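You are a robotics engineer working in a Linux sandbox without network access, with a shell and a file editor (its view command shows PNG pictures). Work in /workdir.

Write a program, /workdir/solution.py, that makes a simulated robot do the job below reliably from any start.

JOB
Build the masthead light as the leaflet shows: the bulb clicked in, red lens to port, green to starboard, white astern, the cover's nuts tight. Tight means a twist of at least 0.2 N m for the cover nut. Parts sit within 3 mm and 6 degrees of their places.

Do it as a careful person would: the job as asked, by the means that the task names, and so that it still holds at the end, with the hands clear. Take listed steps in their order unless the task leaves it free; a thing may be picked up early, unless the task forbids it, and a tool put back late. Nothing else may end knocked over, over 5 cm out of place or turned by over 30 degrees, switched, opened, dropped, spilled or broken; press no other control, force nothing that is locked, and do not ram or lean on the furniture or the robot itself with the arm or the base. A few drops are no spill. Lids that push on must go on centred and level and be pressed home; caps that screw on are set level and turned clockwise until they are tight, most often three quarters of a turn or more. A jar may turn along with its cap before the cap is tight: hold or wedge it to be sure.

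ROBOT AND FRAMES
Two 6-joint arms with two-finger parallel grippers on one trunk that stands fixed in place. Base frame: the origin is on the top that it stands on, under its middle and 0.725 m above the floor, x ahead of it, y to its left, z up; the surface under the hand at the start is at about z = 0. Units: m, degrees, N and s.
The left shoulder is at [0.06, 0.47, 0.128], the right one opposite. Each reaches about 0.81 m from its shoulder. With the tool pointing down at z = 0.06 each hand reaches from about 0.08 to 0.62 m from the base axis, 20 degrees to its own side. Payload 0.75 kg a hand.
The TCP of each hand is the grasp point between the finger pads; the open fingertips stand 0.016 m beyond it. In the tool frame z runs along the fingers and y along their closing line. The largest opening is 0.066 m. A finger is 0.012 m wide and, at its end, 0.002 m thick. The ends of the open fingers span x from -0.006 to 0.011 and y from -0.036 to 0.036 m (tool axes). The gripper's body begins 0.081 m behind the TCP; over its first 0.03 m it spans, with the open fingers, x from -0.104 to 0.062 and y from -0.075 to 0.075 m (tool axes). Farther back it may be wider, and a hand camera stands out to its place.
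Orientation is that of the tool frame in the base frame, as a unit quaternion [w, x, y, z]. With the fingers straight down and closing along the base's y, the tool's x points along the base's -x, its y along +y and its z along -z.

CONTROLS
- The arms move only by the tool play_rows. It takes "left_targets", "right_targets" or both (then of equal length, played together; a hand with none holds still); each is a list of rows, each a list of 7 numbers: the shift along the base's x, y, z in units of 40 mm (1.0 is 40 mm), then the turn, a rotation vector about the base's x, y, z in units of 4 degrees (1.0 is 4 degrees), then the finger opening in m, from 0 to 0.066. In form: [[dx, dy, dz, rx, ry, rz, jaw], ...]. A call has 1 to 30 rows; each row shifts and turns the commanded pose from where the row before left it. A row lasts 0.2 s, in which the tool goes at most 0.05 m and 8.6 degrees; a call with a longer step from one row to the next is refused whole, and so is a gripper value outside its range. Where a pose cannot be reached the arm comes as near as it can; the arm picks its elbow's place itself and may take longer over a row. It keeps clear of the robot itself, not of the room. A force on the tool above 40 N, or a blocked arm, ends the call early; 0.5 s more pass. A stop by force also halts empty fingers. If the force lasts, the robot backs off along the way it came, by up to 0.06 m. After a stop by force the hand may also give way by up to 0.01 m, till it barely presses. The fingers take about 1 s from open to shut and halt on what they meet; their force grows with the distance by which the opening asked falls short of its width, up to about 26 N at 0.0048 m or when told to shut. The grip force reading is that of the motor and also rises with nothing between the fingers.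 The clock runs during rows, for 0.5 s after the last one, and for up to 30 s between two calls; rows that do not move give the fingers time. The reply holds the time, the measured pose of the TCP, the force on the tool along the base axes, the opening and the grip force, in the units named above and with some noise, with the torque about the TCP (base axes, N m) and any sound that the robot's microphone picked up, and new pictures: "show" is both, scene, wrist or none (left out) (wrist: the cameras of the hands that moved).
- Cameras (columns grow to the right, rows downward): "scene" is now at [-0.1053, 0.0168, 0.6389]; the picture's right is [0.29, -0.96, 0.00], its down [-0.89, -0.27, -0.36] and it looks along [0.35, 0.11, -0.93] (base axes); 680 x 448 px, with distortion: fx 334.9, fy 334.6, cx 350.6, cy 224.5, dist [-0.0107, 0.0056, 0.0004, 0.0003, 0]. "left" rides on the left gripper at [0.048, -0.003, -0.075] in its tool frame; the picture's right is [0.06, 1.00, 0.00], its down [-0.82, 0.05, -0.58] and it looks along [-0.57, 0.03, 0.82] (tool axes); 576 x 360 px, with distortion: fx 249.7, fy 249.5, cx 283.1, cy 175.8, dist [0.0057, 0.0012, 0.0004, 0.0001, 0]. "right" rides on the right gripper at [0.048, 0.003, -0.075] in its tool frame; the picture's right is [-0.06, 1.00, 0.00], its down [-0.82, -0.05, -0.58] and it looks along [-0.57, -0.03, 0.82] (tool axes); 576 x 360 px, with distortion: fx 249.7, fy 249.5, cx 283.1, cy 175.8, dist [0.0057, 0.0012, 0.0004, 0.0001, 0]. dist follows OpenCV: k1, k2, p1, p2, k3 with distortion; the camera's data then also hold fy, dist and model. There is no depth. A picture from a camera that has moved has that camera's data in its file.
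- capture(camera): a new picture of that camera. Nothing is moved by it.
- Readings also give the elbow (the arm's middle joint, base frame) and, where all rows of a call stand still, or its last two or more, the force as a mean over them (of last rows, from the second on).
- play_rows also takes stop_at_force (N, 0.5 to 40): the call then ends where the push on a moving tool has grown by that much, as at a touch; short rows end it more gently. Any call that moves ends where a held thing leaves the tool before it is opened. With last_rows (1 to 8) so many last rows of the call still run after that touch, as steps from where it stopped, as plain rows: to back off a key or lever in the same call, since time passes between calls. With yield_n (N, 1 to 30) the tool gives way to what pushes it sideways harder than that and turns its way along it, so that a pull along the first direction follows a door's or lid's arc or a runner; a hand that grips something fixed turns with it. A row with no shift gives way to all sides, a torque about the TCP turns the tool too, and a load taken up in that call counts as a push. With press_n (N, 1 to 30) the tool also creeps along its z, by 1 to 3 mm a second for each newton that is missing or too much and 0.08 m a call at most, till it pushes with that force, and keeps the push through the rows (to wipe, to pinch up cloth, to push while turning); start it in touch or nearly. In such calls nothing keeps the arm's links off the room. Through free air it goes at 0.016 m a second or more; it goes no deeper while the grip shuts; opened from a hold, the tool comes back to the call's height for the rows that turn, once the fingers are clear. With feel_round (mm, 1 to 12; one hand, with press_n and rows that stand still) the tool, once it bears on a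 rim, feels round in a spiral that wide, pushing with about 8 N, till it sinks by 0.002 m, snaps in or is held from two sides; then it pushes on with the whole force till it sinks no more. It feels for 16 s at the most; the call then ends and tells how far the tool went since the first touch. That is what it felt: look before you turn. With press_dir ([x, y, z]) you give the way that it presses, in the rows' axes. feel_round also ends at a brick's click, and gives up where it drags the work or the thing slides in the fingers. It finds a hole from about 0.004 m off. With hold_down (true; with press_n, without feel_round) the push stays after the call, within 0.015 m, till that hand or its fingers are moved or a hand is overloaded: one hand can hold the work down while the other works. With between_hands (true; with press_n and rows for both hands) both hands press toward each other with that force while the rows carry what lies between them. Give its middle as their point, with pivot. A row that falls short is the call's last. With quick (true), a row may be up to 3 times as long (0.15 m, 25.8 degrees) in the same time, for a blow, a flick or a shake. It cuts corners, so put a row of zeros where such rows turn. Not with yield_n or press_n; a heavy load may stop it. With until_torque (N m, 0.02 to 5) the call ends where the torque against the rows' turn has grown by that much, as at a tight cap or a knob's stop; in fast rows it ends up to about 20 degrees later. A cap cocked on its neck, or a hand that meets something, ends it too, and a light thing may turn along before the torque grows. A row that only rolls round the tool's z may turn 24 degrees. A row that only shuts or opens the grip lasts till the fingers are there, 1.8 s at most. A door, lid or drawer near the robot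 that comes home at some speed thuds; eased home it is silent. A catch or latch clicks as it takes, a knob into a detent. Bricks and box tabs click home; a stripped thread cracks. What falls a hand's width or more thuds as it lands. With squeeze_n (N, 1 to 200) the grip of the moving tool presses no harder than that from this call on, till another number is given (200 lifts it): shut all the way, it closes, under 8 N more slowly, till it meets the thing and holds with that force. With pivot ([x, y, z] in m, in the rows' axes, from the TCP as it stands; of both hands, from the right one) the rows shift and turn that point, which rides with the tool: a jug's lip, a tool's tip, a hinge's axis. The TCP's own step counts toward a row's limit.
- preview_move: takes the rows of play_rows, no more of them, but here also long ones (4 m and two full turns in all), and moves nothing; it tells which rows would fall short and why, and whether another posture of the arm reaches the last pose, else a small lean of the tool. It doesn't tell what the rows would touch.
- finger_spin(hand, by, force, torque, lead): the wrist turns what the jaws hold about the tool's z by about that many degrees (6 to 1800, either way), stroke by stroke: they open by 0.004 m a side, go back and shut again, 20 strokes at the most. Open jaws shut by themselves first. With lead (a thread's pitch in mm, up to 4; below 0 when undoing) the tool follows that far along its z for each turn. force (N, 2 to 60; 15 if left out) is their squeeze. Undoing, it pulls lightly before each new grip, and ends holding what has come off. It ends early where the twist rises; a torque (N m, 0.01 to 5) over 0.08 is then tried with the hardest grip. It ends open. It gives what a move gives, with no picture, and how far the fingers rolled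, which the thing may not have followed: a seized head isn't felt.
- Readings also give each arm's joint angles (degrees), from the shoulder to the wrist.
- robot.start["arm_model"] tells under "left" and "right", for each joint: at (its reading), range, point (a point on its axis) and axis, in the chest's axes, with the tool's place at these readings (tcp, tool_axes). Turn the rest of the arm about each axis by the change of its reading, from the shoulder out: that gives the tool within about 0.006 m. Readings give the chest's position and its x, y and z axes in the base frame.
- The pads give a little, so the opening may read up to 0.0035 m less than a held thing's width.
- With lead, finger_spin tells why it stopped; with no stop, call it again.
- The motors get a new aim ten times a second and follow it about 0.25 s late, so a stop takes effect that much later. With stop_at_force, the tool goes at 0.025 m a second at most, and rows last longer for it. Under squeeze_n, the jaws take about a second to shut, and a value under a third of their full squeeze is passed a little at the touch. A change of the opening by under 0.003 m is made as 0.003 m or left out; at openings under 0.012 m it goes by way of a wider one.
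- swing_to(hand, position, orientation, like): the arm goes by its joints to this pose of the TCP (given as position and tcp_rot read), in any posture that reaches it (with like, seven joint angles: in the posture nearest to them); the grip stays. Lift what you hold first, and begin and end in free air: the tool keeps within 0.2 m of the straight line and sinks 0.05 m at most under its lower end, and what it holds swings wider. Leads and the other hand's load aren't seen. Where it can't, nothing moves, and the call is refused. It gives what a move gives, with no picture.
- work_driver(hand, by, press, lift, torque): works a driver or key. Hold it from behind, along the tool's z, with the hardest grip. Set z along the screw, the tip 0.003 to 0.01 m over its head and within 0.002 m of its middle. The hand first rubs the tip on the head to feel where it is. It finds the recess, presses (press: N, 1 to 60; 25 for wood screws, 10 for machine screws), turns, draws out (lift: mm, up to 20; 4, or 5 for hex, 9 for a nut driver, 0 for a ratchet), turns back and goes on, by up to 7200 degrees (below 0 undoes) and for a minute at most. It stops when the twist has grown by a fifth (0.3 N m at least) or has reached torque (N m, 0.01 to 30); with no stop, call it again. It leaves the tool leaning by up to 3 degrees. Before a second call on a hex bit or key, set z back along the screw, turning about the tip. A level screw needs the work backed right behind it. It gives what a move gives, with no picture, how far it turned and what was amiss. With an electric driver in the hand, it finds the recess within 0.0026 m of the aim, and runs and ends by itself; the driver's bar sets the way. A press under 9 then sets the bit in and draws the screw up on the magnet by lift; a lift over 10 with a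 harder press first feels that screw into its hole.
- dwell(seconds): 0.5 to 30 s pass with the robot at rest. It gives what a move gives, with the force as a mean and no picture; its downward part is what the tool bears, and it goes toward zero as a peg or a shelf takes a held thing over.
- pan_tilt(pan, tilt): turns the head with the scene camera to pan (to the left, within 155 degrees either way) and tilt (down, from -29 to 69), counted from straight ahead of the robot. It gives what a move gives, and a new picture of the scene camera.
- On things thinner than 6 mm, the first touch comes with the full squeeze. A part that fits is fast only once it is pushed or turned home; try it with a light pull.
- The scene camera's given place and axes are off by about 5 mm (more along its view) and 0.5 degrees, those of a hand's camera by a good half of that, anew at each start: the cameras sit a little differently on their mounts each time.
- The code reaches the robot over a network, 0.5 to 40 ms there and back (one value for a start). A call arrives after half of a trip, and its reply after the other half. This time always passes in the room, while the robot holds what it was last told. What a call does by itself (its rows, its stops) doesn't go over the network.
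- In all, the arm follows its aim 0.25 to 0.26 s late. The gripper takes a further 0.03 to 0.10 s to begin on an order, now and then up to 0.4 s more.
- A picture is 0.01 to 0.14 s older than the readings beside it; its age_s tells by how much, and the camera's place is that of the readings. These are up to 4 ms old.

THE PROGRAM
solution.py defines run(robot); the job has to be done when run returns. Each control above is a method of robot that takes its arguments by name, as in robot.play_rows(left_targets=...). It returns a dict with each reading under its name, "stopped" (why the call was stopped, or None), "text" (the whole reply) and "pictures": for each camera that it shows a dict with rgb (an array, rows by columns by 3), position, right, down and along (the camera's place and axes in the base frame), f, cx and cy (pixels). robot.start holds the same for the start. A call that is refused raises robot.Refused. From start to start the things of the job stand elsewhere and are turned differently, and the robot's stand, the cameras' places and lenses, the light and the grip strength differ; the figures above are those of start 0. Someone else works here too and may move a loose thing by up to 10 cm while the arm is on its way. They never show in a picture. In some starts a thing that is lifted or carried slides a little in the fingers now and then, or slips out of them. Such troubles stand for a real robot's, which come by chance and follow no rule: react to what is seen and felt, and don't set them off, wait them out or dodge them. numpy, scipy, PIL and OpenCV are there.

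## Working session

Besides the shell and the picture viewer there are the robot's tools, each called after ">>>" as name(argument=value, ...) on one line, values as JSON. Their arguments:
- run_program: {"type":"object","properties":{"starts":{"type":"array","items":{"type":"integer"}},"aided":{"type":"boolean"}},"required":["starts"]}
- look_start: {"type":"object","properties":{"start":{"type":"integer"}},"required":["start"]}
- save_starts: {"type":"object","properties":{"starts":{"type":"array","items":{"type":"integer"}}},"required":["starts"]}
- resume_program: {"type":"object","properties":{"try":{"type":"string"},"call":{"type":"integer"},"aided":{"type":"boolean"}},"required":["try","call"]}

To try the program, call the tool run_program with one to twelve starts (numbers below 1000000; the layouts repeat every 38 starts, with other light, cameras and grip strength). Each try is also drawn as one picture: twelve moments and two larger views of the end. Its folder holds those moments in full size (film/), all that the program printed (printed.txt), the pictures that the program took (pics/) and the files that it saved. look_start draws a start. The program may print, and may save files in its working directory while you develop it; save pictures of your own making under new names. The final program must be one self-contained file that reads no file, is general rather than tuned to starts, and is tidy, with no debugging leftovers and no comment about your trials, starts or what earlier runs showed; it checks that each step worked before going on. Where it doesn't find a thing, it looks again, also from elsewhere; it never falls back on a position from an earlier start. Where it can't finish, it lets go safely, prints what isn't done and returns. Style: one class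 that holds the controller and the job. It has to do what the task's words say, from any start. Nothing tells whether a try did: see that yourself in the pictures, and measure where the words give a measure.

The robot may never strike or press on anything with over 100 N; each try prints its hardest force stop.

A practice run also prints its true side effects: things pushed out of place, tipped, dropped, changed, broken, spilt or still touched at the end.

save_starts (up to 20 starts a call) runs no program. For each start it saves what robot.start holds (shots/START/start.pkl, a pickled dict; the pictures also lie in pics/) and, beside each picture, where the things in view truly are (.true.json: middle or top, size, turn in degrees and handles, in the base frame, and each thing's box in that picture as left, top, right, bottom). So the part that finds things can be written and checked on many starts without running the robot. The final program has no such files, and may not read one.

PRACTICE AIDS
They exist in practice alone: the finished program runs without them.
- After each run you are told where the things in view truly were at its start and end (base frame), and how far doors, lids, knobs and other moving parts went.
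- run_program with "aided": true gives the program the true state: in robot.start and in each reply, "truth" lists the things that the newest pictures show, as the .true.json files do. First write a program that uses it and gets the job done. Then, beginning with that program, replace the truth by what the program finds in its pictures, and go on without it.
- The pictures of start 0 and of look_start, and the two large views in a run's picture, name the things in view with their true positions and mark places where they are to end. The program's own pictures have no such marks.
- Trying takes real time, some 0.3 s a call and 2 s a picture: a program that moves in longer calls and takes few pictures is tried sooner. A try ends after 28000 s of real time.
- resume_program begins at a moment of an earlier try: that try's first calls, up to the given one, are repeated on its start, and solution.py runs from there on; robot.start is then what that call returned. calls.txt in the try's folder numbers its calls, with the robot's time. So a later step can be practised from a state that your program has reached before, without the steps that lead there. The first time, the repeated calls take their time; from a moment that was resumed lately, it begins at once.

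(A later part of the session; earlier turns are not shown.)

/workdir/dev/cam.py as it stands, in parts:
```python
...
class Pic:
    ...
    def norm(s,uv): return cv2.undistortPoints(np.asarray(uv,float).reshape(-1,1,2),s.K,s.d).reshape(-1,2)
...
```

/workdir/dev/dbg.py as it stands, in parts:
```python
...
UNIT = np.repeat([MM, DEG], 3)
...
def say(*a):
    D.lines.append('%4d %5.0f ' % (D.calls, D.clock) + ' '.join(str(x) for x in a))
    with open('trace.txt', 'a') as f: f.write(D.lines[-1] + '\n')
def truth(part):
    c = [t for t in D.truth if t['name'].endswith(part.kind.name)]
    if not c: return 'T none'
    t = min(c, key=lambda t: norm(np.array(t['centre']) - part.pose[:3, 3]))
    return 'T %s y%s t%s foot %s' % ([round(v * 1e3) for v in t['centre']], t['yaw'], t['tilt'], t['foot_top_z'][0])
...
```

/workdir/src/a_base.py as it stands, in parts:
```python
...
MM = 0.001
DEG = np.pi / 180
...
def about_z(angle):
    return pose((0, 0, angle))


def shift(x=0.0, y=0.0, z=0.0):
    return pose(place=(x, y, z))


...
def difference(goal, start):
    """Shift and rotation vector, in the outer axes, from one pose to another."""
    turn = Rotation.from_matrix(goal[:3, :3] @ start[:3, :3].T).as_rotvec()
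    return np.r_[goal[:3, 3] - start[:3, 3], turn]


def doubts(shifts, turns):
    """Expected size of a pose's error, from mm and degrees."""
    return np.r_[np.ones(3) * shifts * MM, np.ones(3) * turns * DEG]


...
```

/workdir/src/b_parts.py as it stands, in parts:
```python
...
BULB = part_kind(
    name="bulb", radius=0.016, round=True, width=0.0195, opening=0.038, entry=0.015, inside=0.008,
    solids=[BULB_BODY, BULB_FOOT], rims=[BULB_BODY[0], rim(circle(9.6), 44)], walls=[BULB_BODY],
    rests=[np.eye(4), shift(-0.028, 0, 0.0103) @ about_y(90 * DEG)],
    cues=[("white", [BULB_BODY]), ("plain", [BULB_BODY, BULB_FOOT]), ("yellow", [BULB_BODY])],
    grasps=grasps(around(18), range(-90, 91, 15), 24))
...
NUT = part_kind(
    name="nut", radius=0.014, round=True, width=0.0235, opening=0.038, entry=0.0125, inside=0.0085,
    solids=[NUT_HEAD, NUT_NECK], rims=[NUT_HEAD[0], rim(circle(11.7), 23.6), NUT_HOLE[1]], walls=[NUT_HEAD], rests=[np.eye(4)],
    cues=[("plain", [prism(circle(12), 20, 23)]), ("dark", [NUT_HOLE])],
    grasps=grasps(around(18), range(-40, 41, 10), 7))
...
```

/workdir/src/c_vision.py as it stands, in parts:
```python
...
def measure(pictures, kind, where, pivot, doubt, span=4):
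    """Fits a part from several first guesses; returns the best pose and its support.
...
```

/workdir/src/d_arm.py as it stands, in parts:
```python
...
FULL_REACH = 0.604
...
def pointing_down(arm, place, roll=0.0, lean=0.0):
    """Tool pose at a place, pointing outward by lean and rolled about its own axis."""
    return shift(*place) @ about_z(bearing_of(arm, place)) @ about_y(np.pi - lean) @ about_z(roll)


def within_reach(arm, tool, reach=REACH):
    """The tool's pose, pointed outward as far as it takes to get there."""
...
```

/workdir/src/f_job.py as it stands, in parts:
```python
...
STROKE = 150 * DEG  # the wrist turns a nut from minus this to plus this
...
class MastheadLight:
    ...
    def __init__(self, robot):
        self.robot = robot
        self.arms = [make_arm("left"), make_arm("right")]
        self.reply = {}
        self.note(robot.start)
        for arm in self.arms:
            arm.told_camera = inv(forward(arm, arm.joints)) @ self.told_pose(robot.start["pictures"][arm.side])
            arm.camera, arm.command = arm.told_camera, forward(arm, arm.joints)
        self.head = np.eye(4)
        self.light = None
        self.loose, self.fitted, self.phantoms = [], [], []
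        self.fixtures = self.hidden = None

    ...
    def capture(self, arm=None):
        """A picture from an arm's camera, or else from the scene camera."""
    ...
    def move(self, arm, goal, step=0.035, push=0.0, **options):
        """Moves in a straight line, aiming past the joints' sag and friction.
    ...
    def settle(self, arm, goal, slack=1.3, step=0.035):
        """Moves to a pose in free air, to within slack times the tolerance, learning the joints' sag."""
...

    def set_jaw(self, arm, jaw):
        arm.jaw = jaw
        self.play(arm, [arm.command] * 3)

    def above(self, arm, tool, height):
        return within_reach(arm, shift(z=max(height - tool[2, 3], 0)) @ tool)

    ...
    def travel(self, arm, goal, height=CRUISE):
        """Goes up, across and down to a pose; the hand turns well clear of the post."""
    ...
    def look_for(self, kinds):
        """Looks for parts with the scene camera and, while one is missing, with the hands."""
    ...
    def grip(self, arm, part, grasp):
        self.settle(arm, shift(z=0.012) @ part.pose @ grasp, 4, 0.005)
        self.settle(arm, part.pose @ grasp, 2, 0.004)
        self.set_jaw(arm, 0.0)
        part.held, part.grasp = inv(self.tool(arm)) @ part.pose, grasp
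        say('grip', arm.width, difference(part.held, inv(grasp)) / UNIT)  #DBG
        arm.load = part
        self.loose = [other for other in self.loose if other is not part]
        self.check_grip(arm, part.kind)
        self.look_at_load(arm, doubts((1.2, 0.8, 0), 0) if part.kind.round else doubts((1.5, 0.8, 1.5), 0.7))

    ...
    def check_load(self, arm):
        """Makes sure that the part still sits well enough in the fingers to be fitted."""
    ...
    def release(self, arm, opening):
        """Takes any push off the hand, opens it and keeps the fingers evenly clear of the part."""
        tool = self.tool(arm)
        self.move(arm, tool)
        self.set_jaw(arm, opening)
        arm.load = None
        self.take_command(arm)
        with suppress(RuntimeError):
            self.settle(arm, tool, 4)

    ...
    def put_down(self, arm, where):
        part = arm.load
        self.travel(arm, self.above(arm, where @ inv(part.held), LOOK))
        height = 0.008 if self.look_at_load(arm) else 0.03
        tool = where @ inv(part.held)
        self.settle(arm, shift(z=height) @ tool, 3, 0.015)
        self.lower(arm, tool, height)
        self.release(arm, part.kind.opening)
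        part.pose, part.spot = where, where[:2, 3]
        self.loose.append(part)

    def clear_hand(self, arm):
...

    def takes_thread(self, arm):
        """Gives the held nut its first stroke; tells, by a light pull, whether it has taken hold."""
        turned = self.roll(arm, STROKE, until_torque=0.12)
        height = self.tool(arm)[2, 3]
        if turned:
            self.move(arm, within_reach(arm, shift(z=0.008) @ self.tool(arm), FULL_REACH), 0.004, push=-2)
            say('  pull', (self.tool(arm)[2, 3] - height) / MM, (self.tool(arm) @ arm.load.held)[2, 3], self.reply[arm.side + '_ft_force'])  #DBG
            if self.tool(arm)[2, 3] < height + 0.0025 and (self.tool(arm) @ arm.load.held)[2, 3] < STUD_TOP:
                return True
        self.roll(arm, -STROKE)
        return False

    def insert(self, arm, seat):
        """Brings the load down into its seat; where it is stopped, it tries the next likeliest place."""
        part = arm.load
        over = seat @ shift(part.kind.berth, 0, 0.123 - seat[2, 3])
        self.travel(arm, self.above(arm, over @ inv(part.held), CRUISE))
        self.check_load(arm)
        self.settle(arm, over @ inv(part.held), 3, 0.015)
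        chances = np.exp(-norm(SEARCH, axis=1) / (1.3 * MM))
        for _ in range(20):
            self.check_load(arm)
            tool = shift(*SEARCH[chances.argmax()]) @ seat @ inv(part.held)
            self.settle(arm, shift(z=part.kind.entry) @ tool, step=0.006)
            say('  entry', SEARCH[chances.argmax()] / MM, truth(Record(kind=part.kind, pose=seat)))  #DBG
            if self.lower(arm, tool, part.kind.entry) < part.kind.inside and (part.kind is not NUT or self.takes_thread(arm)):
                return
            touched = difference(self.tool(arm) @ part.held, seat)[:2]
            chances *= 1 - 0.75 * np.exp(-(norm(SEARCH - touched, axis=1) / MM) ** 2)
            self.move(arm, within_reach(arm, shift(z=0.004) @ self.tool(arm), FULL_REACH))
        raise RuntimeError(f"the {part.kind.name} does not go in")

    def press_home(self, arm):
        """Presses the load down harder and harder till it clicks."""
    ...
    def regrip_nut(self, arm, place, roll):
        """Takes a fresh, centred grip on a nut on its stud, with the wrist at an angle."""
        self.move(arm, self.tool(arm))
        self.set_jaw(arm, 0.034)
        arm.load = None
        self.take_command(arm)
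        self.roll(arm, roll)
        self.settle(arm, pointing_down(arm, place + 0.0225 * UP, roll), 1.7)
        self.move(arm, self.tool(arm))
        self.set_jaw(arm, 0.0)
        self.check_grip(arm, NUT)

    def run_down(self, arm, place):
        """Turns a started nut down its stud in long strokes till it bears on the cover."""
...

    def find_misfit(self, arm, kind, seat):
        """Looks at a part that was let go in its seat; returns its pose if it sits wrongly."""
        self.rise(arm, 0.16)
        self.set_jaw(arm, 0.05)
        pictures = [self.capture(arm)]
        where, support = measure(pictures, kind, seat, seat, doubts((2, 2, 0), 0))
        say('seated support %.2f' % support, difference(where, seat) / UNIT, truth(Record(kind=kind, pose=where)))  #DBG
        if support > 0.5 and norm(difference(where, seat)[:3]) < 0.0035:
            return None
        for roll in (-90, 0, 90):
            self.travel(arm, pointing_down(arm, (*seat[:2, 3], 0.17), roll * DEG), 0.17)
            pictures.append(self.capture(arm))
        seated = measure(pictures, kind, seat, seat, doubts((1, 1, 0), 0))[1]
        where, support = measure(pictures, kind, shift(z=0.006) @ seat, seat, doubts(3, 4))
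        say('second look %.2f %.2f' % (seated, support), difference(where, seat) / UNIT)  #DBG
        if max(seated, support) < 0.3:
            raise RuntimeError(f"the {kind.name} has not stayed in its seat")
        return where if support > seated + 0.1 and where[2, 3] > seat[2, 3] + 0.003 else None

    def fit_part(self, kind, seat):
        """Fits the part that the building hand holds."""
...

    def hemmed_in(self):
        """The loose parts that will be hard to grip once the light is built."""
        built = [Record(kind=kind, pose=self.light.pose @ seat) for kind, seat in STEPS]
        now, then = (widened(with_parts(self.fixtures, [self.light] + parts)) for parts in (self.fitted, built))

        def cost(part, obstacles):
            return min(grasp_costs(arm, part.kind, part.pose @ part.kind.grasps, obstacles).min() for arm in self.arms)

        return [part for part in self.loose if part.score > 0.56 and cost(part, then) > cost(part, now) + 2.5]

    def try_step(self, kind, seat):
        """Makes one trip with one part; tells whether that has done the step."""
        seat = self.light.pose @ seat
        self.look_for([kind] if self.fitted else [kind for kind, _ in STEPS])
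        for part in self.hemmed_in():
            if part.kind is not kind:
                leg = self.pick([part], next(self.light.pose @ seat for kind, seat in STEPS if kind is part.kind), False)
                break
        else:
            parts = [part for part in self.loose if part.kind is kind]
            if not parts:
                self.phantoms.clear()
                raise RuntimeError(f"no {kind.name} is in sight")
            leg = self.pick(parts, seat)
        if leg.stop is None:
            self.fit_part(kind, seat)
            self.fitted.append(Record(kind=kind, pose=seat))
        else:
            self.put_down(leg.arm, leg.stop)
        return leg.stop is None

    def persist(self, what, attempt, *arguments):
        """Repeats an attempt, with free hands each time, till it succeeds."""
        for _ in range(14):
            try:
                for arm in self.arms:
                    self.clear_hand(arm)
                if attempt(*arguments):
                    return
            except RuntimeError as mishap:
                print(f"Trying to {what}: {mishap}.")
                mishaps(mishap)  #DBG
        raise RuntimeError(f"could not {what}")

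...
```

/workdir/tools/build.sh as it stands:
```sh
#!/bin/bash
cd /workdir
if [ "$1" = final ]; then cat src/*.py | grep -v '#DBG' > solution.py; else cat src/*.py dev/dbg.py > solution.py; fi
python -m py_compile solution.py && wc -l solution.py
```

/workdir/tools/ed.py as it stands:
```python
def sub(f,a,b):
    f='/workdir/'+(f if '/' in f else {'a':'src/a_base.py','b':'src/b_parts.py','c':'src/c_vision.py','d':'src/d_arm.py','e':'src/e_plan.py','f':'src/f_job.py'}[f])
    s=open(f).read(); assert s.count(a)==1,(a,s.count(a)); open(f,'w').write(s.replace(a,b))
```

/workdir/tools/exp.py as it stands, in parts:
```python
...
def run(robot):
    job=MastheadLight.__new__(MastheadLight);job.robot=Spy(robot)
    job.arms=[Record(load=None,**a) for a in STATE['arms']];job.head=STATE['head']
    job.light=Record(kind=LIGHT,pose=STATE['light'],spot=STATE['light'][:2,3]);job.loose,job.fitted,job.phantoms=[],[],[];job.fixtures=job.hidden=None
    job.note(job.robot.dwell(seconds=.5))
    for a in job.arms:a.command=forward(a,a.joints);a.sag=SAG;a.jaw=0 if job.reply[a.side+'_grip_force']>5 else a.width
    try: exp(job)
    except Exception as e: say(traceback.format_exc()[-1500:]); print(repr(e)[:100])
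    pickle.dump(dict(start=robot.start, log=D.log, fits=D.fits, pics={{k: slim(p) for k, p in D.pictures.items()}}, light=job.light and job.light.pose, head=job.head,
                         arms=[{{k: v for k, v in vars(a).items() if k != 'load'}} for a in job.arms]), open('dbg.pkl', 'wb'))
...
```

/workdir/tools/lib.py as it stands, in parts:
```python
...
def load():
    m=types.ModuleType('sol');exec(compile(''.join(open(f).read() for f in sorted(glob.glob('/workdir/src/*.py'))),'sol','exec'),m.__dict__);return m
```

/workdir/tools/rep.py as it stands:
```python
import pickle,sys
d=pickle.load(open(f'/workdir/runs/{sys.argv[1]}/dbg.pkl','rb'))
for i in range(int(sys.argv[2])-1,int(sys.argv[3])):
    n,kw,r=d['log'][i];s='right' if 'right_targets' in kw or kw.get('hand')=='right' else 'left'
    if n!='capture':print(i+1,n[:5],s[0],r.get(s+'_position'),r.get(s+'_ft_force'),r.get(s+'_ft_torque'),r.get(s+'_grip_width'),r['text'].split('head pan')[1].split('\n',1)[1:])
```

```bash
cd /workdir; awk '$1>=380 && $1<=406' runs/027_start1/trace.txt | cut -c1-210; echo; awk '$1>=655 && $1<=680' runs/027_start28/trace.txt | cut -c1-210; echo;  awk '$1>=700 && $1<=736' runs/027_start37/trace.txt | cut -c1-210; echo;  awk '$1>=795 && $1<=812' runs/027_start36/trace.txt | cut -c1-210
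```

```text
 382   548 load support 0.68 0.82 [ 0.    0.   -0.52  0.   -0.    0.  ] (422.7 99.5 167.6 y-175.3 t0.3) T [421, 104, 179] y-31.0 t0 foot 0.168
 383   550 settle [2.9] [ 0.25  0.09  2.91 -0.11 -0.43 -0.2 ] sag [-0.05  0.23  0.39]
 384   550 load support 0.65 0.81 [ 0.   -0.   -0.17 -0.    0.    0.  ] (421.2 97.0 120.7 y-175.3 t0.5) T [420, 101, 132] y-31.0 t1 foot 0.12
 385   552 settle [1.5] [-0.32  0.26  1.45 -0.08 -0.03 -0.18] sag [-0.04  0.36  0.36]
 385   552   entry [0. 0.] T [421, 101, 130] y-31.0 t0 foot 0.118
 386   552   lower [ 0.32 -0.06 10.95  0.07  0.01 -0.14] want 9.5 [0.6, -1.1, 2.3] 
 387   553   lower [ 0.41 -0.37  8.42  0.38  0.21 -0.14] want 6.5 [-5.7, 7.2, -2.3] 
 388   554   lower [ 0.81 -0.47  8.32  0.3   0.12 -0.13] want 3.5 [2.0, -1.4, 1.1] 
 389   555   lower [ 0.06 -1.36  4.99  0.25 -0.12 -0.21] want 0.5 [4.6, -6.1, 8.0] 
 390   556   lower [ 0.02 -1.3   4.9  -0.   -0.79 -0.22] want -2.5 [5.5, -8.6, 10.7] 
 390   556   bears [ 0.02 -1.3   4.9 ] want -2.5 [5.5, -8.6, 10.7] T [420, 100, 124] y-31.0 t0 foot 0.112
 392   562   pull 2.8873223124026848 0.11411287265154432 [-7.2, 8.4, -21.1]
 395   567 load support 0.65 0.81 [0.   0.   4.46 0.   0.   0.  ] (422.5 96.3 116.4 y-172.4 t1.1) T [421, 101, 127] y-28.0 t0 foot 0.116
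 396   568 settle [0.5] [-0.05 -0.2  -0.42  0.24  0.19  0.2 ] sag [-0.07  0.13  0.7 ]
 396   568   entry [0. 0.] T [420, 102, 132] y-31.0 t1 foot 0.12
 397   569   lower [ 0.67 -0.19 12.29 -0.08 -0.17 -0.22] want 9.5 [0.4, -0.7, 3.0] 
 398   570   lower [ 0.24  0.26  8.1   0.35  0.36 -0.21] want 6.5 [-3.3, 4.3, 1.3] 
 399   571   lower [ 0.94 -0.22  7.66  0.3   0.11 -0.2 ] want 3.5 [2.0, -3.1, 2.8] 
 400   572   lower [ 0.12 -1.32  5.28  0.3   0.13 -0.24] want 0.5 [6.0, -6.7, 7.8] 
 401   573   lower [ 0.1  -1.3   5.23  0.25 -0.12 -0.22] want -2.5 [5.5, -7.9, 10.6] 
 401   573   bears [ 0.1  -1.3   5.23] want -2.5 [5.5, -7.9, 10.6] T [420, 100, 124] y-31.0 t0 foot 0.112
 403   578   pull 0.8863621065282601 0.11250184673114308 [-7.9, 9.6, -20.9]

 657   951 settle [2.0, 1.6, 1.0, 2.1, 1.4, 1.7, 1.4, 1.1] [ 0.44  0.2   0.95  0.35  0.44 -0.02] sag [0.04 0.11 0.35]
 657   951   entry [0. 0.] T [311, 91, 129] y76.0 t1 foot 0.118
 658   952   lower [-0.24  0.4  10.35 -0.33 -0.6   0.01] want 9.5 [0.6, -1.4, 3.1] 
 659   953   lower [-0.04 -0.9   8.05 -0.41 -0.68 -0.16] want 6.5 [-0.9, 0.1, 4.0] 
 660   954   lower [ 0.06 -1.79  6.05 -0.34 -0.6   0.  ] want 3.5 [-2.4, 3.2, 0.8] 
 661   955   lower [ 0.06 -1.79  6.05 -0.34 -0.6   0.  ] want 0.5 [1.8, -2.9, 9.3] 
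 661   955   bears [ 0.06 -1.79  6.05] want 0.5 [1.8, -2.9, 9.3] T [312, 89, 124] y77.0 t0 foot 0.112
 663   961   pull 2.5061002634184923 0.11356669841826221 [-1.3, 1.6, -24.2]
 666   965 load support 0.77 0.88 [ 0.    0.    4.27 -0.   -0.   -0.  ] (314.7 91.4 110.7 y168.7 t0.5) T [312, 89, 124] y73.0 t0 foot 0.112
 672   972 settle [3.7, 0.9, 1.4, 1.3, 1.1, 0.8] [-0.07 -0.25 -0.78 -0.03  0.    0.12] sag [0.04 0.24 0.56]
 672   972   entry [0. 0.] T [312, 91, 133] y78.0 t0 foot 0.121
 673   973   lower [ 0.86 -1.15 13.27 -0.28 -0.19 -0.13] want 9.5 [-0.3, -1.6, 2.9] 
 674   974   lower [ 0.87 -0.95  8.89  0.2   0.01 -0.13] want 6.5 [-1.5, 1.8, 0.6] 
 675   974   lower [-0.24 -1.14  4.49  0.11  0.09 -0.14] want 3.5 [5.0, -8.4, 3.7] 
 676   975   lower [-0.24 -1.04  4.38 -0.19 -0.26 -0.15] want 0.5 [4.5, -8.0, 7.0] 
 677   976   lower [-0.24 -1.14  4.38 -0.27 -0.35  0.1 ] want -2.5 [2.0, -1.2, 12.9] 
 677   976   bears [-0.24 -1.14  4.38] want -2.5 [2.0, -1.2, 12.9] T [312, 89, 124] y79.0 t0 foot 0.112
 679   981   pull 1.397597424421415 0.11108013747662396 [-1.2, 1.9, -25.0]

 707   965 settle [3.1, 1.8, 1.4, 1.0, 3.1, 1.5, 1.6, 1.1, 1.9] [-0.93  0.73 -0.27 -0.34 -0.32  0.17] sag [-0.   -0.07  1.16]
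 707   965   entry [0. 0.] T [362, 61, 130] y113.0 t1 foot 0.118
 708   966   lower [ 1.03 -1.12 12.75  0.2   0.15  0.24] want 9.5 [2.8, -3.7, -2.9] 
 709   967   lower [ 1.03 -2.12 11.46 -0.04  0.05 -0.14] want 6.5 [2.0, -2.1, 0.4] 
 710   968   lower [ 0.5  -1.24  6.54  0.28  0.07 -0.19] want 3.5 [4.6, -6.5, 4.5] 
 711   968   lower [ 0.5  -1.13  6.42  0.13 -0.1  -0.17] want 0.5 [5.5, -8.9, 9.1] 
 711   968   bears [ 0.5  -1.13  6.42] want 0.5 [5.5, -8.9, 9.1] T [362, 61, 124] y113.0 t0 foot 0.112
 713   974   pull 6.113041591104623 0.119197726001784 [-7.0, 10.5, -18.2]
 716   978 load support 0.78 0.85 [-0.    0.    7.02 -0.   -0.   -0.  ] (364.6 55.5 115.2 y133.4 t0.6) T [362, 61, 124] y108.0 t0 foot 0.112
 726   988 settle [5.3, 5.2, 3.4, 2.3, 2.0, 2.0, 1.9, 1.9, 1.9] [-0.33  0.77  1.67 -0.2  -0.15  0.04] sag [-0.   -0.07  1.16]
 726   988   entry [0. 0.] T [362, 61, 124] y112.0 t0 foot 0.112
 727   989   lower [ 0.54 -0.78 10.85  0.42  0.41  0.11] want 9.5 [-7.1, 10.5, -11.3] 
 728   990   lower [ 0.54 -0.78 10.85  0.42  0.41  0.11] want 6.5 [-1.9, 3.2, -1.5] 
 729   991   lower [ 0.54 -0.78 10.75  0.42  0.41  0.11] want 3.5 [3.6, -5.0, 8.4] 
 729   991   bears [ 0.54 -0.78 10.75] want 3.5 [3.6, -5.0, 8.4] T [362, 61, 124] y112.0 t0 foot 0.112
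 731   992 load support 0.83 0.85 [-0.    0.    4.26  0.   -0.    0.  ] (364.8 56.1 114.2 y136.4 t1.1) T [362, 61, 124] y112.0 t0 foot 0.112
 734   996 STOPPED stopped in row 2 (left hand): the held thing left the tool; the commanded pose is now the measured one
 734   996 MISHAP stopped in row 2 (left hand): the held thing left the tool; the commanded pose is now the measured one []

 799  1160 load support 0.73 0.86 [ 0.   -0.   -1.09  0.   -0.   -0.  ] (368.7 91.6 169.0 y178.7 t0.2) T [363, 90, 180] y-145.0 t0 foot 0.168
 800  1162 settle [1.2] [-0.79 -0.13  0.89 -0.22  0.02 -0.09] sag [-0.01  0.16  0.26]
 801  1162 load support 0.71 0.85 [ 0.    0.   -0.05  0.   -0.    0.  ] (369.2 91.3 122.0 y178.9 t0.1) T [364, 89, 133] y-145.0 t0 foot 0.121
 802  1164 settle [1.3] [-0.36  0.05  1.29 -0.05 -0.13  0.08] sag [-0.05  0.29  0.22]
 802  1164   entry [0. 0.] T [364, 89, 130] y-145.0 t0 foot 0.119
 803  1165   lower [0.05 0.66 9.72 0.13 0.06 0.24] want 9.5 [-4.3, 6.0, -1.4] 
 804  1166   lower [ 0.84 -0.84  8.32 -0.1  -0.04 -0.09] want 6.5 [-0.2, 1.6, 2.6] 
 805  1167   lower [ 0.84 -0.84  8.22 -0.1  -0.05  0.23] want 3.5 [-3.2, 4.7, 3.2] 
 806  1168   lower [ 1.03 -2.54  7.41 -0.66 -0.17 -0.1 ] want 0.5 [5.3, -6.1, 13.9] 
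 806  1168   bears [ 1.03 -2.54  7.41] want 0.5 [5.3, -6.1, 13.9] T [364, 86, 127] y-147.0 t6 foot 0.113
 808  1173   pull 7.789368752407016 0.11557204801212029 [2.3, -2.2, -5.7]
 811  1178 load support 0.59 0.88 [-1.19  0.11 -2.58 -0.4  -7.7  -0.08] (361.1 87.4 123.4 y177.4 t7.5) T [356, 85, 132] y-150.0 t7 foot 0.118
 811  1178 MISHAP the nut has slid in the fingers []
```

```bash
cd /workdir; cat > /tmp/fz.py <<'E'
import pickle,glob,numpy as np
for f in sorted(glob.glob('runs/02[2-7]*/dbg.pkl')):
    d=pickle.load(open(f,'rb'))
    if d['light'] is None: continue
    s=d['arms'][0]['side']; v=[]
    for n,kw,r in d['log']:
        if n=='play_rows' and s+'_targets' in kw and r[s+'_position'][2]>0.15 and np.linalg.norm(np.array(r[s+'_position'][:2])-d['light'][:2,3])<0.07: v.append(r[s+'_ft_force'][2])
    if len(v)>20: print(f[5:18],s,len(v),np.percentile(v,[0,5,50,95,100]).round(1), d['light'][:2,3].round(2))
E
python /tmp/fz.py; python tools/rep.py 027_start36 517 524
```

```text
025_start17/d left 45 [-7.  -6.4 -4.7  4.   5.6] [0.33 0.05]
025_start28/d left 43 [-6.7 -6.2 -4.3  3.9  5.2] [0.33 0.05]
025_start36/d left 41 [-6.5 -6.1 -4.3  3.9  5.9] [0.38 0.05]
025_start37/d left 43 [-6.8 -6.2 -4.   3.5  4.8] [0.38 0.1 ]
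025_start6/db left 44 [-7.1 -6.8 -4.8  3.4  4.1] [0.33 0.05]
025_start9/db left 45 [-8.3 -6.3 -4.9  3.4  4.4] [0.38 0.1 ]
027_start1/db left 74 [-6.  -5.4 -3.6  3.7  4.4] [0.38 0.1 ]
027_start10/d left 89 [-6.9 -6.2 -3.8  3.8  6.2] [0.33 0.06]
027_start17/d left 94 [-7.2 -6.5 -4.3  4.2  6.8] [0.32 0.05]
027_start28/d left 81 [-7.5 -6.2 -4.   3.5  4.4] [0.33 0.05]
027_start34/d left 50 [-7.  -6.2 -4.4  3.7  5.7] [0.33 0.05]
027_start36/d left 96 [-6.5 -5.8 -3.1  3.7  4.4] [0.38 0.05]
027_start37/d left 54 [-6.7 -6.2 -4.   4.  11.5] [0.38 0.1 ]
027_start7/db left 48 [-6.6 -5.7 -2.9 12.1 18.1] [0.32 0.1 ]
517 play_ l [0.4209, 0.052, 0.1351] [-6.6, 6.9, -0.9] [-0.03, -0.15, 0.04] 0.0236 []
518 play_ l [0.4208, 0.0515, 0.1332] [-3.3, 3.9, 4.0] [0.17, -0.03, 0.02] 0.0236 []
519 play_ l [0.4207, 0.0515, 0.1332] [11.5, -13.0, 6.7] [0.1, 0.35, -0.04] 0.0236 []
520 play_ l [0.4207, 0.0516, 0.1331] [7.7, -8.9, 10.0] [0.17, 0.28, -0.04] 0.0236 []
521 play_ l [0.4201, 0.051, 0.1319] [8.8, -9.7, 10.3] [0.15, 0.23, 0.0] 0.0232 []
522 play_ l [0.4202, 0.051, 0.1321] [-3.7, 2.6, -7.4] [-0.08, -0.04, 0.03] 0.0232 []
523 play_ l [0.4202, 0.051, 0.132] [10.2, -12.2, 7.3] [0.29, 0.15, -0.04] 0.0232 []
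524 play_ l [0.4204, 0.0512, 0.132] [-1.4, 1.1, -1.0] [-0.13, 0.03, -0.02] 0.0342 []
```

```bash
cd /workdir; grep -l "left the tool" runs/*/trace.txt runs/*/printed.txt 2>/dev/null; cat > /tmp/sl.py <<'E'
import pickle,glob,numpy as np
for f in sorted(glob.glob('runs/*/dbg.pkl')):
    try:d=pickle.load(open(f,'rb'))
    except Exception as e: continue
    L=d.get('log',[])
    for i,e in enumerate(L):
        r=e[2]
        if 'left the tool' in (r.get('stopped') or ''):
            s='left' if '(left' in r['stopped'] else 'right'
            print(f,i+1,r['stopped'][:30])
            for j in range(i-4,i+1):
                q=L[j][2]
                if s+'_position' in q: print('    ',j+1,L[j][0],q['clock'],q[s+'_position'],q[s+'_grip_width'],q[s+'_grip_force'],len(L[j][1].get(s+'_targets',[])),q.get('heard'))
E
python /tmp/sl.py; ls runs
```

```text
runs/013_start2/trace.txt
runs/027_start34/trace.txt
runs/027_start37/trace.txt
runs/027_start7/trace.txt
runs/008_start0/printed.txt
runs/013_start2/printed.txt
runs/027_start34/printed.txt
runs/027_start37/printed.txt
runs/027_start7/printed.txt
runs/013_start2/dbg.pkl 468 stopped in row 6 (left hand): 
     464 play_rows 658.4 [0.1406, 0.0094, 0.0228] 0.0382 0.0 3 None
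     465 play_rows 659.4 [0.1396, 0.0082, 0.0228] 0.0382 0.2 2 None
     466 play_rows 660.7 [0.1396, 0.0077, 0.0231] 0.0237 33.1 3 None
     467 play_rows 661.8 [0.1395, 0.0079, 0.0449] 0.0237 32.9 3 None
     468 play_rows 664.1 [0.1397, 0.0094, 0.1919] 0.0 23.7 6 thud
runs/027_start34/dbg.pkl 447 stopped in row 6 (right hand):
     443 play_rows 632.4 [0.4305, -0.0231, 0.0227] 0.038 0.1 2 None
     444 play_rows 633.9 [0.43, -0.0235, 0.0241] 0.0232 29.4 3 None
     446 play_rows 636.1 [0.4299, -0.0241, 0.0493] 0.0232 29.1 4 None
     447 play_rows 638.5 [0.4301, -0.0238, 0.1905] 0.0 22.9 6 thud
runs/027_start34/dbg.pkl 793 stopped in row 6 (right hand):
     789 play_rows 1115.4 [0.4392, -0.0268, 0.0262] 0.0382 0.0 4 None
     790 play_rows 1117.0 [0.4392, -0.0269, 0.026] 0.0225 29.0 3 None
     792 play_rows 1119.1 [0.4386, -0.0267, 0.0463] 0.0225 29.5 4 None
     793 play_rows 1121.4 [0.4397, -0.0253, 0.1928] 0.0 21.6 6 None
runs/027_start37/dbg.pkl 734 stopped in row 2 (left hand): 
     730 play_rows 992.1 [0.3628, 0.058, 0.1467] 0.0234 22.8 2 None
     732 play_rows 993.9 [0.3627, 0.058, 0.1467] 0.0232 22.8 2 None
     733 play_rows 994.9 [0.3626, 0.0581, 0.1471] 0.0234 23.4 2 None
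     734 play_rows 996.3 [0.3609, 0.0604, 0.1608] 0.0 16.9 2 None
runs/027_start7/dbg.pkl 293 stopped in row 4 (left hand): 
     289 play_rows 413.2 [0.2836, -0.0838, 0.0216] 0.0465 0.1 4 None
     290 play_rows 414.2 [0.2852, -0.0848, 0.0243] 0.0465 0.1 2 None
     291 play_rows 415.7 [0.2857, -0.0863, 0.0299] 0.0227 24.0 3 None
     293 play_rows 419.3 [0.2848, -0.085, 0.0534] 0.0 19.1 4 None
runs/027_start7/dbg.pkl 393 stopped in row 4 (left hand): 
     390 play_rows 549.2 [0.3682, 0.0912, 0.1414] 0.0234 24.2 3 None
     391 play_rows 550.2 [0.3682, 0.0912, 0.1419] 0.0234 24.0 2 None
     392 play_rows 551.1 [0.3681, 0.0911, 0.1421] 0.0234 23.9 2 None
     393 play_rows 552.8 [0.3687, 0.0907, 0.1682] 0.0 19.7 4 None
002_start1
004_start0
005_start0
005_start38
006_start0
007_start0
008_start0
009_start0
010_start0
011_start0
011_start1
012_start0
012_start1
012_start2
013_start0
013_start1
013_start2
014_start0
015_start2
016_start2
017_start1
017_start3
017_start4
017_start5
018_start1
018_start3
018_start4
018_start5
019_start1
019_start10
019_start11
019_start12
019_start13
019_start15
019_start16
019_start4
020_start4
021_start4
022_start4
023_start4
024_start4
025_start17
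025_start28
025_start34
025_start36
025_start37
025_start6
025_start7
025_start9
026_start7
027_start1
027_start10
027_start17
027_start28
027_start34
027_start36
027_start37
027_start7
```

```bash
cd /workdir; cat tools/slides.py; python tools/slides.py 2>&1 | tail -60 | cut -c1-200
```

```text
"""slides.py runs...: true changes of a held part relative to the tool"""
import sys;sys.path.insert(0,'/workdir/tools')
from rv import *
from jm import told
def held(r):
    for a in r.arms:
        a=Record(**a);name=None
        for i,(n,kw,x) in enumerate(r.log):
            if n!='play_rows' or a.side+'_targets' not in kw: continue
            if kw[a.side+'_targets'][-1][6]>0: name=None;continue
            T=true_pose(a,backward(a,told(x,a.side)))
            c=[t for t in x['truth'] if t['name']==name or name is None]
            if not c: continue
            t=min(c,key=lambda t:norm(t['centre']-apply(T,np.array([0,0,.015]))))
            yield a,i+1,name is None,t,T,x
            name=t['name']
if __name__=='__main__':
  for nm in sys.argv[1:]:
    for a,call,first,t,T,x in held(Run(nm)):
        v=np.r_[(t['centre']-T[:3,3])/MM,t['tilt']]
        if not first and (abs(v[2]-last[2])>1.8 or abs(v[3]-last[3])>2 or norm((v-last)[:2])>2 and norm(T[:2,3]-L[:2,3])<.03): print(nm,call,t['name'],'change',v-last,'tool z %.0f->%.0f moved %.0f lean %.0f'%(L[2,3]/MM,T[2,3]/MM,norm(T[:3,3]-L[:3,3])/MM,180-tilt(T)/DEG),x[a.side+'_grip_width'],(x['stopped'] or '')[:60])
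        last,L=v,T
```

```bash
cd /workdir; for r in $(ls runs | grep -E '^(013|017|018|019|025|027)'); do [ -f runs/$r/dbg.pkl ] && echo $r; done > /tmp/l; python tools/slides.py $(cat /tmp/l) 2>&1 | awk '{print}' | grep -vE "moved [0-9] lean" | cut -c1-170 | head -70
```

```text
013_start0 204 white lens change [ 2.52  5.25  5.37 31.  ] tool z 168->119 moved 50 lean 2 0.0061 
013_start0 205 white lens change [ -1.82  -0.89  -2.24 -12.  ] tool z 119->111 moved 11 lean 0 0.0043 
013_start0 290 light cover change [ 0.1  -2.04 -1.16  6.  ] tool z 46->186 moved 140 lean 5 0.0227 
013_start0 291 light cover change [-1.49  2.06  1.81 -6.  ] tool z 186->190 moved 222 lean 1 0.0227 
013_start0 331 cover nut change [ 0.19 -2.28  0.05 11.  ] tool z 48->198 moved 150 lean 11 0.0238 
013_start0 332 cover nut change [ -1.06   1.35   0.76 -11.  ] tool z 198->191 moved 178 lean 0 0.0238 
013_start0 457 cover nut change [-0.61 -2.09 -0.09  0.  ] tool z 46->191 moved 145 lean 1 0.0238 
013_start0 567 cover nut change [-1.6  -1.22 -0.94  0.  ] tool z 44->190 moved 146 lean 0 0.0238 
013_start1 105 red lens change [ 0.35 -0.9   1.32  9.  ] tool z 168->105 moved 64 lean 1 0.0032 
013_start1 237 green lens change [ 3.92  3.48  2.64 29.  ] tool z 166->117 moved 50 lean 1 0.0044 
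013_start2 126 red lens change [ 0.61 -0.29  4.59 22.  ] tool z 166->124 moved 42 lean 1 0.0046 
013_start2 468 cover nut change [  19.51   -9.41 -170.     66.  ] tool z 44->191 moved 147 lean 0 0.0 stopped in row 6 (left hand): the held thing left the tool; 
018_start1 67 led bulb change [ 0.97 -1.11  0.22  4.  ] tool z 189->160 moved 29 lean 4 0.0192 
018_start3 523 cover nut change [ 1.08 -1.36  0.19  9.  ] tool z 43->190 moved 147 lean 10 0.0237 
018_start3 524 cover nut change [ -1.21   1.08   0.02 -10.  ] tool z 190->186 moved 115 lean 0 0.0237 
018_start3 309 light cover change [-1.96 -1.   -0.47  1.  ] tool z 43->183 moved 140 lean 1 0.0228 
018_start3 606 cover nut change [-1.52 -1.48  0.67  0.  ] tool z 42->188 moved 146 lean 1 0.0234 
018_start5 68 led bulb change [ 0.5  -0.93 -0.19  3.  ] tool z 188->161 moved 27 lean 3 0.0195 
018_start5 362 cover nut change [ 0.52 -0.03 -0.7   6.  ] tool z 40->190 moved 150 lean 6 0.0238 
018_start5 363 cover nut change [-0.63  0.53 -0.19 -5.  ] tool z 190->188 moved 248 lean 1 0.0238 
018_start5 593 cover nut change [ 0.07  0.4  -0.71  5.  ] tool z 41->188 moved 148 lean 5 0.0232 
018_start5 594 cover nut change [-0.33 -0.71  0.67 -5.  ] tool z 188->189 moved 330 lean 0 0.0232 
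019_start1 606 light cover change [ 0.21 -3.16  0.77 -5.  ] tool z 189->190 moved 243 lean 8 0.0228 
019_start11 112 red lens change [ 0.24  2.27 -0.54  1.  ] tool z 64->189 moved 125 lean 1 0.0032 
019_start11 274 light cover change [ 1.48  2.67 -2.4   7.  ] tool z 190->189 moved 357 lean 7 0.0227 
019_start11 277 light cover change [ 0.07 -0.73 -0.37 -6.  ] tool z 181->89 moved 93 lean 1 0.0227 
019_start12 347 cover nut change [-0.69 -0.92 -0.74  8.  ] tool z 41->183 moved 142 lean 8 0.0234 
019_start12 348 cover nut change [-0.96  0.39  1.04 -8.  ] tool z 183->188 moved 222 lean 1 0.0234 
019_start13 366 cover nut change [ 0.75 -0.8   0.53 10.  ] tool z 37->187 moved 150 lean 10 0.0237 
019_start13 367 cover nut change [ -1.56   2.87  -0.05 -10.  ] tool z 187->187 moved 184 lean 0 0.0237 
019_start13 455 cover nut change [ 1.19 -1.62  0.68 11.  ] tool z 40->192 moved 151 lean 12 0.0234 
019_start13 456 cover nut change [ -1.33   0.55  -2.04 -11.  ] tool z 192->187 moved 103 lean 0 0.0234 
019_start13 572 cover nut change [-0.02 -0.09 -1.18  3.  ] tool z 190->189 moved 249 lean 0 0.0234 
019_start15 183 green lens change [-8.76 11.83 -4.98  1.  ] tool z 190->187 moved 413 lean 2 0.0031 
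019_start15 561 cover nut change [ 0.65  1.95  0.62 -2.  ] tool z 89->31 moved 58 lean 4 0.0232 
025_start17 317 light cover change [-0.68 -0.54 -0.24  4.  ] tool z 43->179 moved 136 lean 5 0.0224 
025_start17 319 light cover change [ 0.83  0.59  0.04 -6.  ] tool z 176->187 moved 205 lean 0 0.0224 
025_start17 376 cover nut change [ 0.31 -1.68 -0.07  7.  ] tool z 46->189 moved 143 lean 7 0.0238 
025_start17 377 cover nut change [-0.34  0.81  0.4  -7.  ] tool z 189->186 moved 177 lean 0 0.0238 
025_start28 288 light cover change [-0.04  0.33 -2.75  0.  ] tool z 187->88 moved 99 lean 1 0.0227 
025_start36 68 led bulb change [-1.74  1.7   1.33  0.  ] tool z 42->188 moved 146 lean 0 0.0194 
025_start36 216 green lens change [-10.01   7.2   -1.83   9.  ] tool z 187->189 moved 215 lean 10 0.003 
025_start36 219 green lens change [-0.87  1.68 -0.12 -4.  ] tool z 189->164 moved 25 lean 5 0.003 
025_start36 221 green lens change [-0.96  0.79  0.81 -4.  ] tool z 164->100 moved 64 lean 1 0.003 
025_start36 449 cover nut change [ 0.98 -0.74  0.25  4.  ] tool z 192->189 moved 285 lean 4 0.0232 
025_start36 452 cover nut change [-0.23 -0.17 -0.22 -5.  ] tool z 189->138 moved 51 lean 1 0.0232 
025_start36 500 cover nut change [ -0.09  -0.13 -25.37   0.  ] tool z 136->162 moved 25 lean 0 0.0 
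025_start36 501 cover nut change [  0.18  -0.32 -29.13   0.  ] tool z 162->191 moved 29 lean 4 0.0 
025_start36 502 cover nut change [ 126.88 -417.52  -90.59    0.  ] tool z 191->281 moved 446 lean 0 0.0 
025_start36 548 cover nut change [-0.34 -0.75 -1.04  5.  ] tool z 189->188 moved 286 lean 4 0.0232 
025_start36 551 cover nut change [ 0.47 -0.02  0.47 -4.  ] tool z 188->142 moved 47 lean 1 0.0232 
025_start37 134 red lens change [-2.19 -0.31  0.49 -1.  ] tool z 66->189 moved 123 lean 0 0.0033 
025_start37 135 red lens change [11.16 18.02 -3.19  5.  ] tool z 189->188 moved 487 lean 6 0.0033 
025_start37 138 red lens change [-0.03  0.32 -5.88 -4.  ] tool z 188->90 moved 98 lean 1 0.0033 
025_start37 177 red lens change [-0.49 -2.68  0.46 -4.  ] tool z 192->188 moved 322 lean 0 0.0034 
025_start37 267 white lens change [ 3.05 -2.24 -0.25 13.  ] tool z 69->191 moved 122 lean 13 0.0034 
025_start37 268 white lens change [ 13.56  12.46   0.52 -12.  ] tool z 191->187 moved 159 lean 1 0.0034 
025_start37 269 white lens change [ 0.9  -2.73 -0.86  0.  ] tool z 187->189 moved 15 lean 1 0.0034 
025_start6 236 green lens change [-6.82 -0.75 -0.5   3.  ] tool z 189->187 moved 319 lean 3 0.0034 
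025_start6 155 red lens change [ 0.02  0.96 -0.18  5.  ] tool z 65->190 moved 125 lean 5 0.0034 
025_start6 157 red lens change [-8.21 -7.53  0.65 -6.  ] tool z 188->189 moved 138 lean 1 0.0034 
025_start9 65 led bulb change [ -8.92  20.15  -6.5  -42.  ] tool z 188->187 moved 52 lean 29 0.0193 
025_start9 66 led bulb change [  3.92  -7.87  -1.72 -25.  ] tool z 187->188 moved 23 lean 40 0.0193 
025_start9 68 led bulb change [ -5.53   1.76   0.69 -18.  ] tool z 188->88 moved 100 lean 55 0.0193 
025_start9 70 led bulb change [-0.13  0.17  0.4  -5.  ] tool z 88->43 moved 45 lean 60 0.0193 
025_start9 358 light cover change [-0.98 -1.58  0.64  5.  ] tool z 41->186 moved 145 lean 6 0.0229 
025_start9 359 light cover change [ 1.77  0.02  0.75 -5.  ] tool z 186->186 moved 289 lean 1 0.0229 
027_start1 379 cover nut change [ 0.03 -0.77  0.29  6.  ] tool z 42->185 moved 143 lean 7 0.0232 
027_start1 380 cover nut change [-0.87  0.47  1.29 -7.  ] tool z 185->188 moved 303 lean 1 0.0232 
027_start17 69 cover nut change [ 0.44 -2.08 -0.25  8.  ] tool z 40->182 moved 142 lean 9 0.0234 
```

```bash
cd /workdir; cp -r src /tmp/src_027; cat > /tmp/e.py <<'E'
import sys;sys.path.insert(0,'tools')
from ed import sub
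s=open('src/f_job.py').read()
def between(a,b): return s[s.index(a):s.index(b)]
sub('f',between('    def takes_thread','    def insert'),'''    def takes_thread(self, arm):
        """Gives the held nut its first stroke; tells, by a light pull, whether it has taken hold."""
        if self.roll(arm, STROKE, until_torque=0.12):
            tool = self.tool(arm)
            for lift in np.arange(0, 0.02, 0.002):
                self.move(arm, within_reach(arm, shift(z=lift) @ tool, FULL_REACH))
                say('  pull', lift, (self.tool(arm)[2, 3] - tool[2, 3]) / MM, self.reply[arm.side + '_ft_force'])  #DBG
                if self.reply[arm.side + "_ft_force"][2] < -12:
                    return True
                if self.tool(arm)[2, 3] > tool[2, 3] + 0.004:
                    break
        self.roll(arm, -STROKE)
        return False

''')
sub('f',between('    def find_misfit','    def hemmed_in'),'''    def fit_part(self, arm, seat):
        """Fits the part that a hand holds and lets go of it."""
        part, kind = arm.load, arm.load.kind
        if kind.round:
            aligned = pointing_down(arm, seat[:3, 3], -STROKE if kind is NUT else 0) @ part.held
            seat = shift(*seat[:3, 3]) @ about_z(np.arctan2(aligned[1, 0], aligned[0, 0]))
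        self.offered, part.seat, part.home = part, seat, False
        if kind is not NUT or np.any(abs(difference(part.pose, seat)) > doubts((3, 3, 8), (5, 5, 180))):
            self.insert(arm, seat)
        if kind is NUT:
            self.run_down(arm, seat[:3, 3])
        elif kind is BULB:
            self.press_home(arm)
        else:
            self.check_load(arm)
        part.home = True
        self.release(arm, kind.width + 0.018)

    def find_at_seat(self, arm, part):
        """Looks for a part that was last held on the way to its seat; returns its pose if it is there."""
        kind, seat = part.kind, part.seat
        arm.jaw = 0.05
        self.travel(arm, self.above(arm, seat @ part.grasp, 0.16), 0.16)
        pictures = [self.capture(arm)]
        where, support = measure(pictures, kind, seat, seat, doubts((2, 2, 0), 0))
        say('seated support %.2f' % support, difference(where, seat) / UNIT, truth(Record(kind=kind, pose=where)))  #DBG
        if part.home and support > 0.5 and norm(difference(where, seat)[:3]) < 0.0035:
            return seat
        for roll in (-90, 0, 90):
            self.travel(arm, pointing_down(arm, (*seat[:2, 3], 0.17), roll * DEG), 0.17)
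            pictures.append(self.capture(arm))
        seated = measure(pictures, kind, seat, seat, doubts((1, 1, 0), 0))[1]
        where, support = measure(pictures, kind, shift(z=0.006) @ seat, seat, doubts(3, 4))
        say('second look %.2f %.2f' % (seated, support), difference(where, seat) / UNIT)  #DBG
        if max(seated, support) < (0.3 if part.home else 0.45):
            return None
        return where if support > seated + 0.1 and where[2, 3] > seat[2, 3] + 0.003 else seat

    def check_seat(self, arm, part):
        """Tells whether a part sits fast in its seat; one that is there but loose or askew is fitted anew."""
        part.pose = self.find_at_seat(arm, part)
        self.offered = None
        if part.home and part.pose is part.seat:
            self.fitted.append(part)
            return True
        if part.pose is not None:
            arm.jaw = part.kind.width + 0.018
            self.travel(arm, shift(z=0.03) @ part.pose @ part.grasp)
            self.settle(arm, shift(z=0.027) @ part.pose @ part.grasp, 3)
            self.grip(arm, part, part.grasp)
            self.fit_part(arm, part.seat)
        return False

''')
sub('f','''        seat = self.light.pose @ seat
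        self.look_for(''','''        if self.offered:
            return self.check_seat(self.arms[0], self.offered)
        seat = self.light.pose @ seat
        self.look_for(''')
sub('f','''            self.fit_part(kind, seat)
            self.fitted.append(Record(kind=kind, pose=seat))
        else:
            self.put_down(leg.arm, leg.stop)
        return leg.stop is None
''','''            self.fit_part(leg.arm, seat)
        else:
            self.put_down(leg.arm, leg.stop)
        return False
''')
sub('f','"""Makes one trip with one part; tells whether that has done the step."""','"""Makes one trip with one part, or checks the part that was fitted; tells whether the step is done."""')
sub('f','''        part.pose, part.spot = where, where[:2, 3]
        self.loose.append(part)
''','''        part.pose, part.spot, self.offered = where, where[:2, 3], None
        self.loose.append(part)
''')
sub('f','''        self.light = None
''','''        self.light = self.offered = None
''')
sub('f','''        self.settle(arm, part.pose @ grasp, 2, 0.004)
        self.set_jaw(arm, 0.0)
''','''        self.settle(arm, part.pose @ grasp, 2, 0.004)
        self.set_jaw(arm, 0.0)
''')
sub('f','''    def set_jaw(self, arm, jaw):
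        arm.jaw = jaw
''','''    def set_jaw(self, arm, jaw):
        """Takes any push off the hand, so that it stays where it is, and moves the fingers."""
        self.move(arm, self.tool(arm))
        arm.jaw = jaw
''')
sub('f','''        """Takes any push off the hand, opens it and keeps the fingers evenly clear of the part."""
        tool = self.tool(arm)
        self.move(arm, tool)
''','''        """Opens the hand and keeps the fingers evenly clear of the part."""
        tool = self.tool(arm)
''')
sub('f','''        self.move(arm, self.tool(arm))
        self.set_jaw(arm, 0.034)
''','''        self.set_jaw(arm, 0.034)
''')
sub('f','''        self.move(arm, self.tool(arm))
        self.set_jaw(arm, 0.0)
''','''        self.set_jaw(arm, 0.0)
''')
sub('f','for _ in range(14):','for _ in range(20):')
sub('tools/exp.py','job.fixtures=job.hidden=None','job.fixtures=job.hidden=job.offered=None')
E
python /tmp/e.py && tools/build.sh
```

```text
1434 solution.py
```

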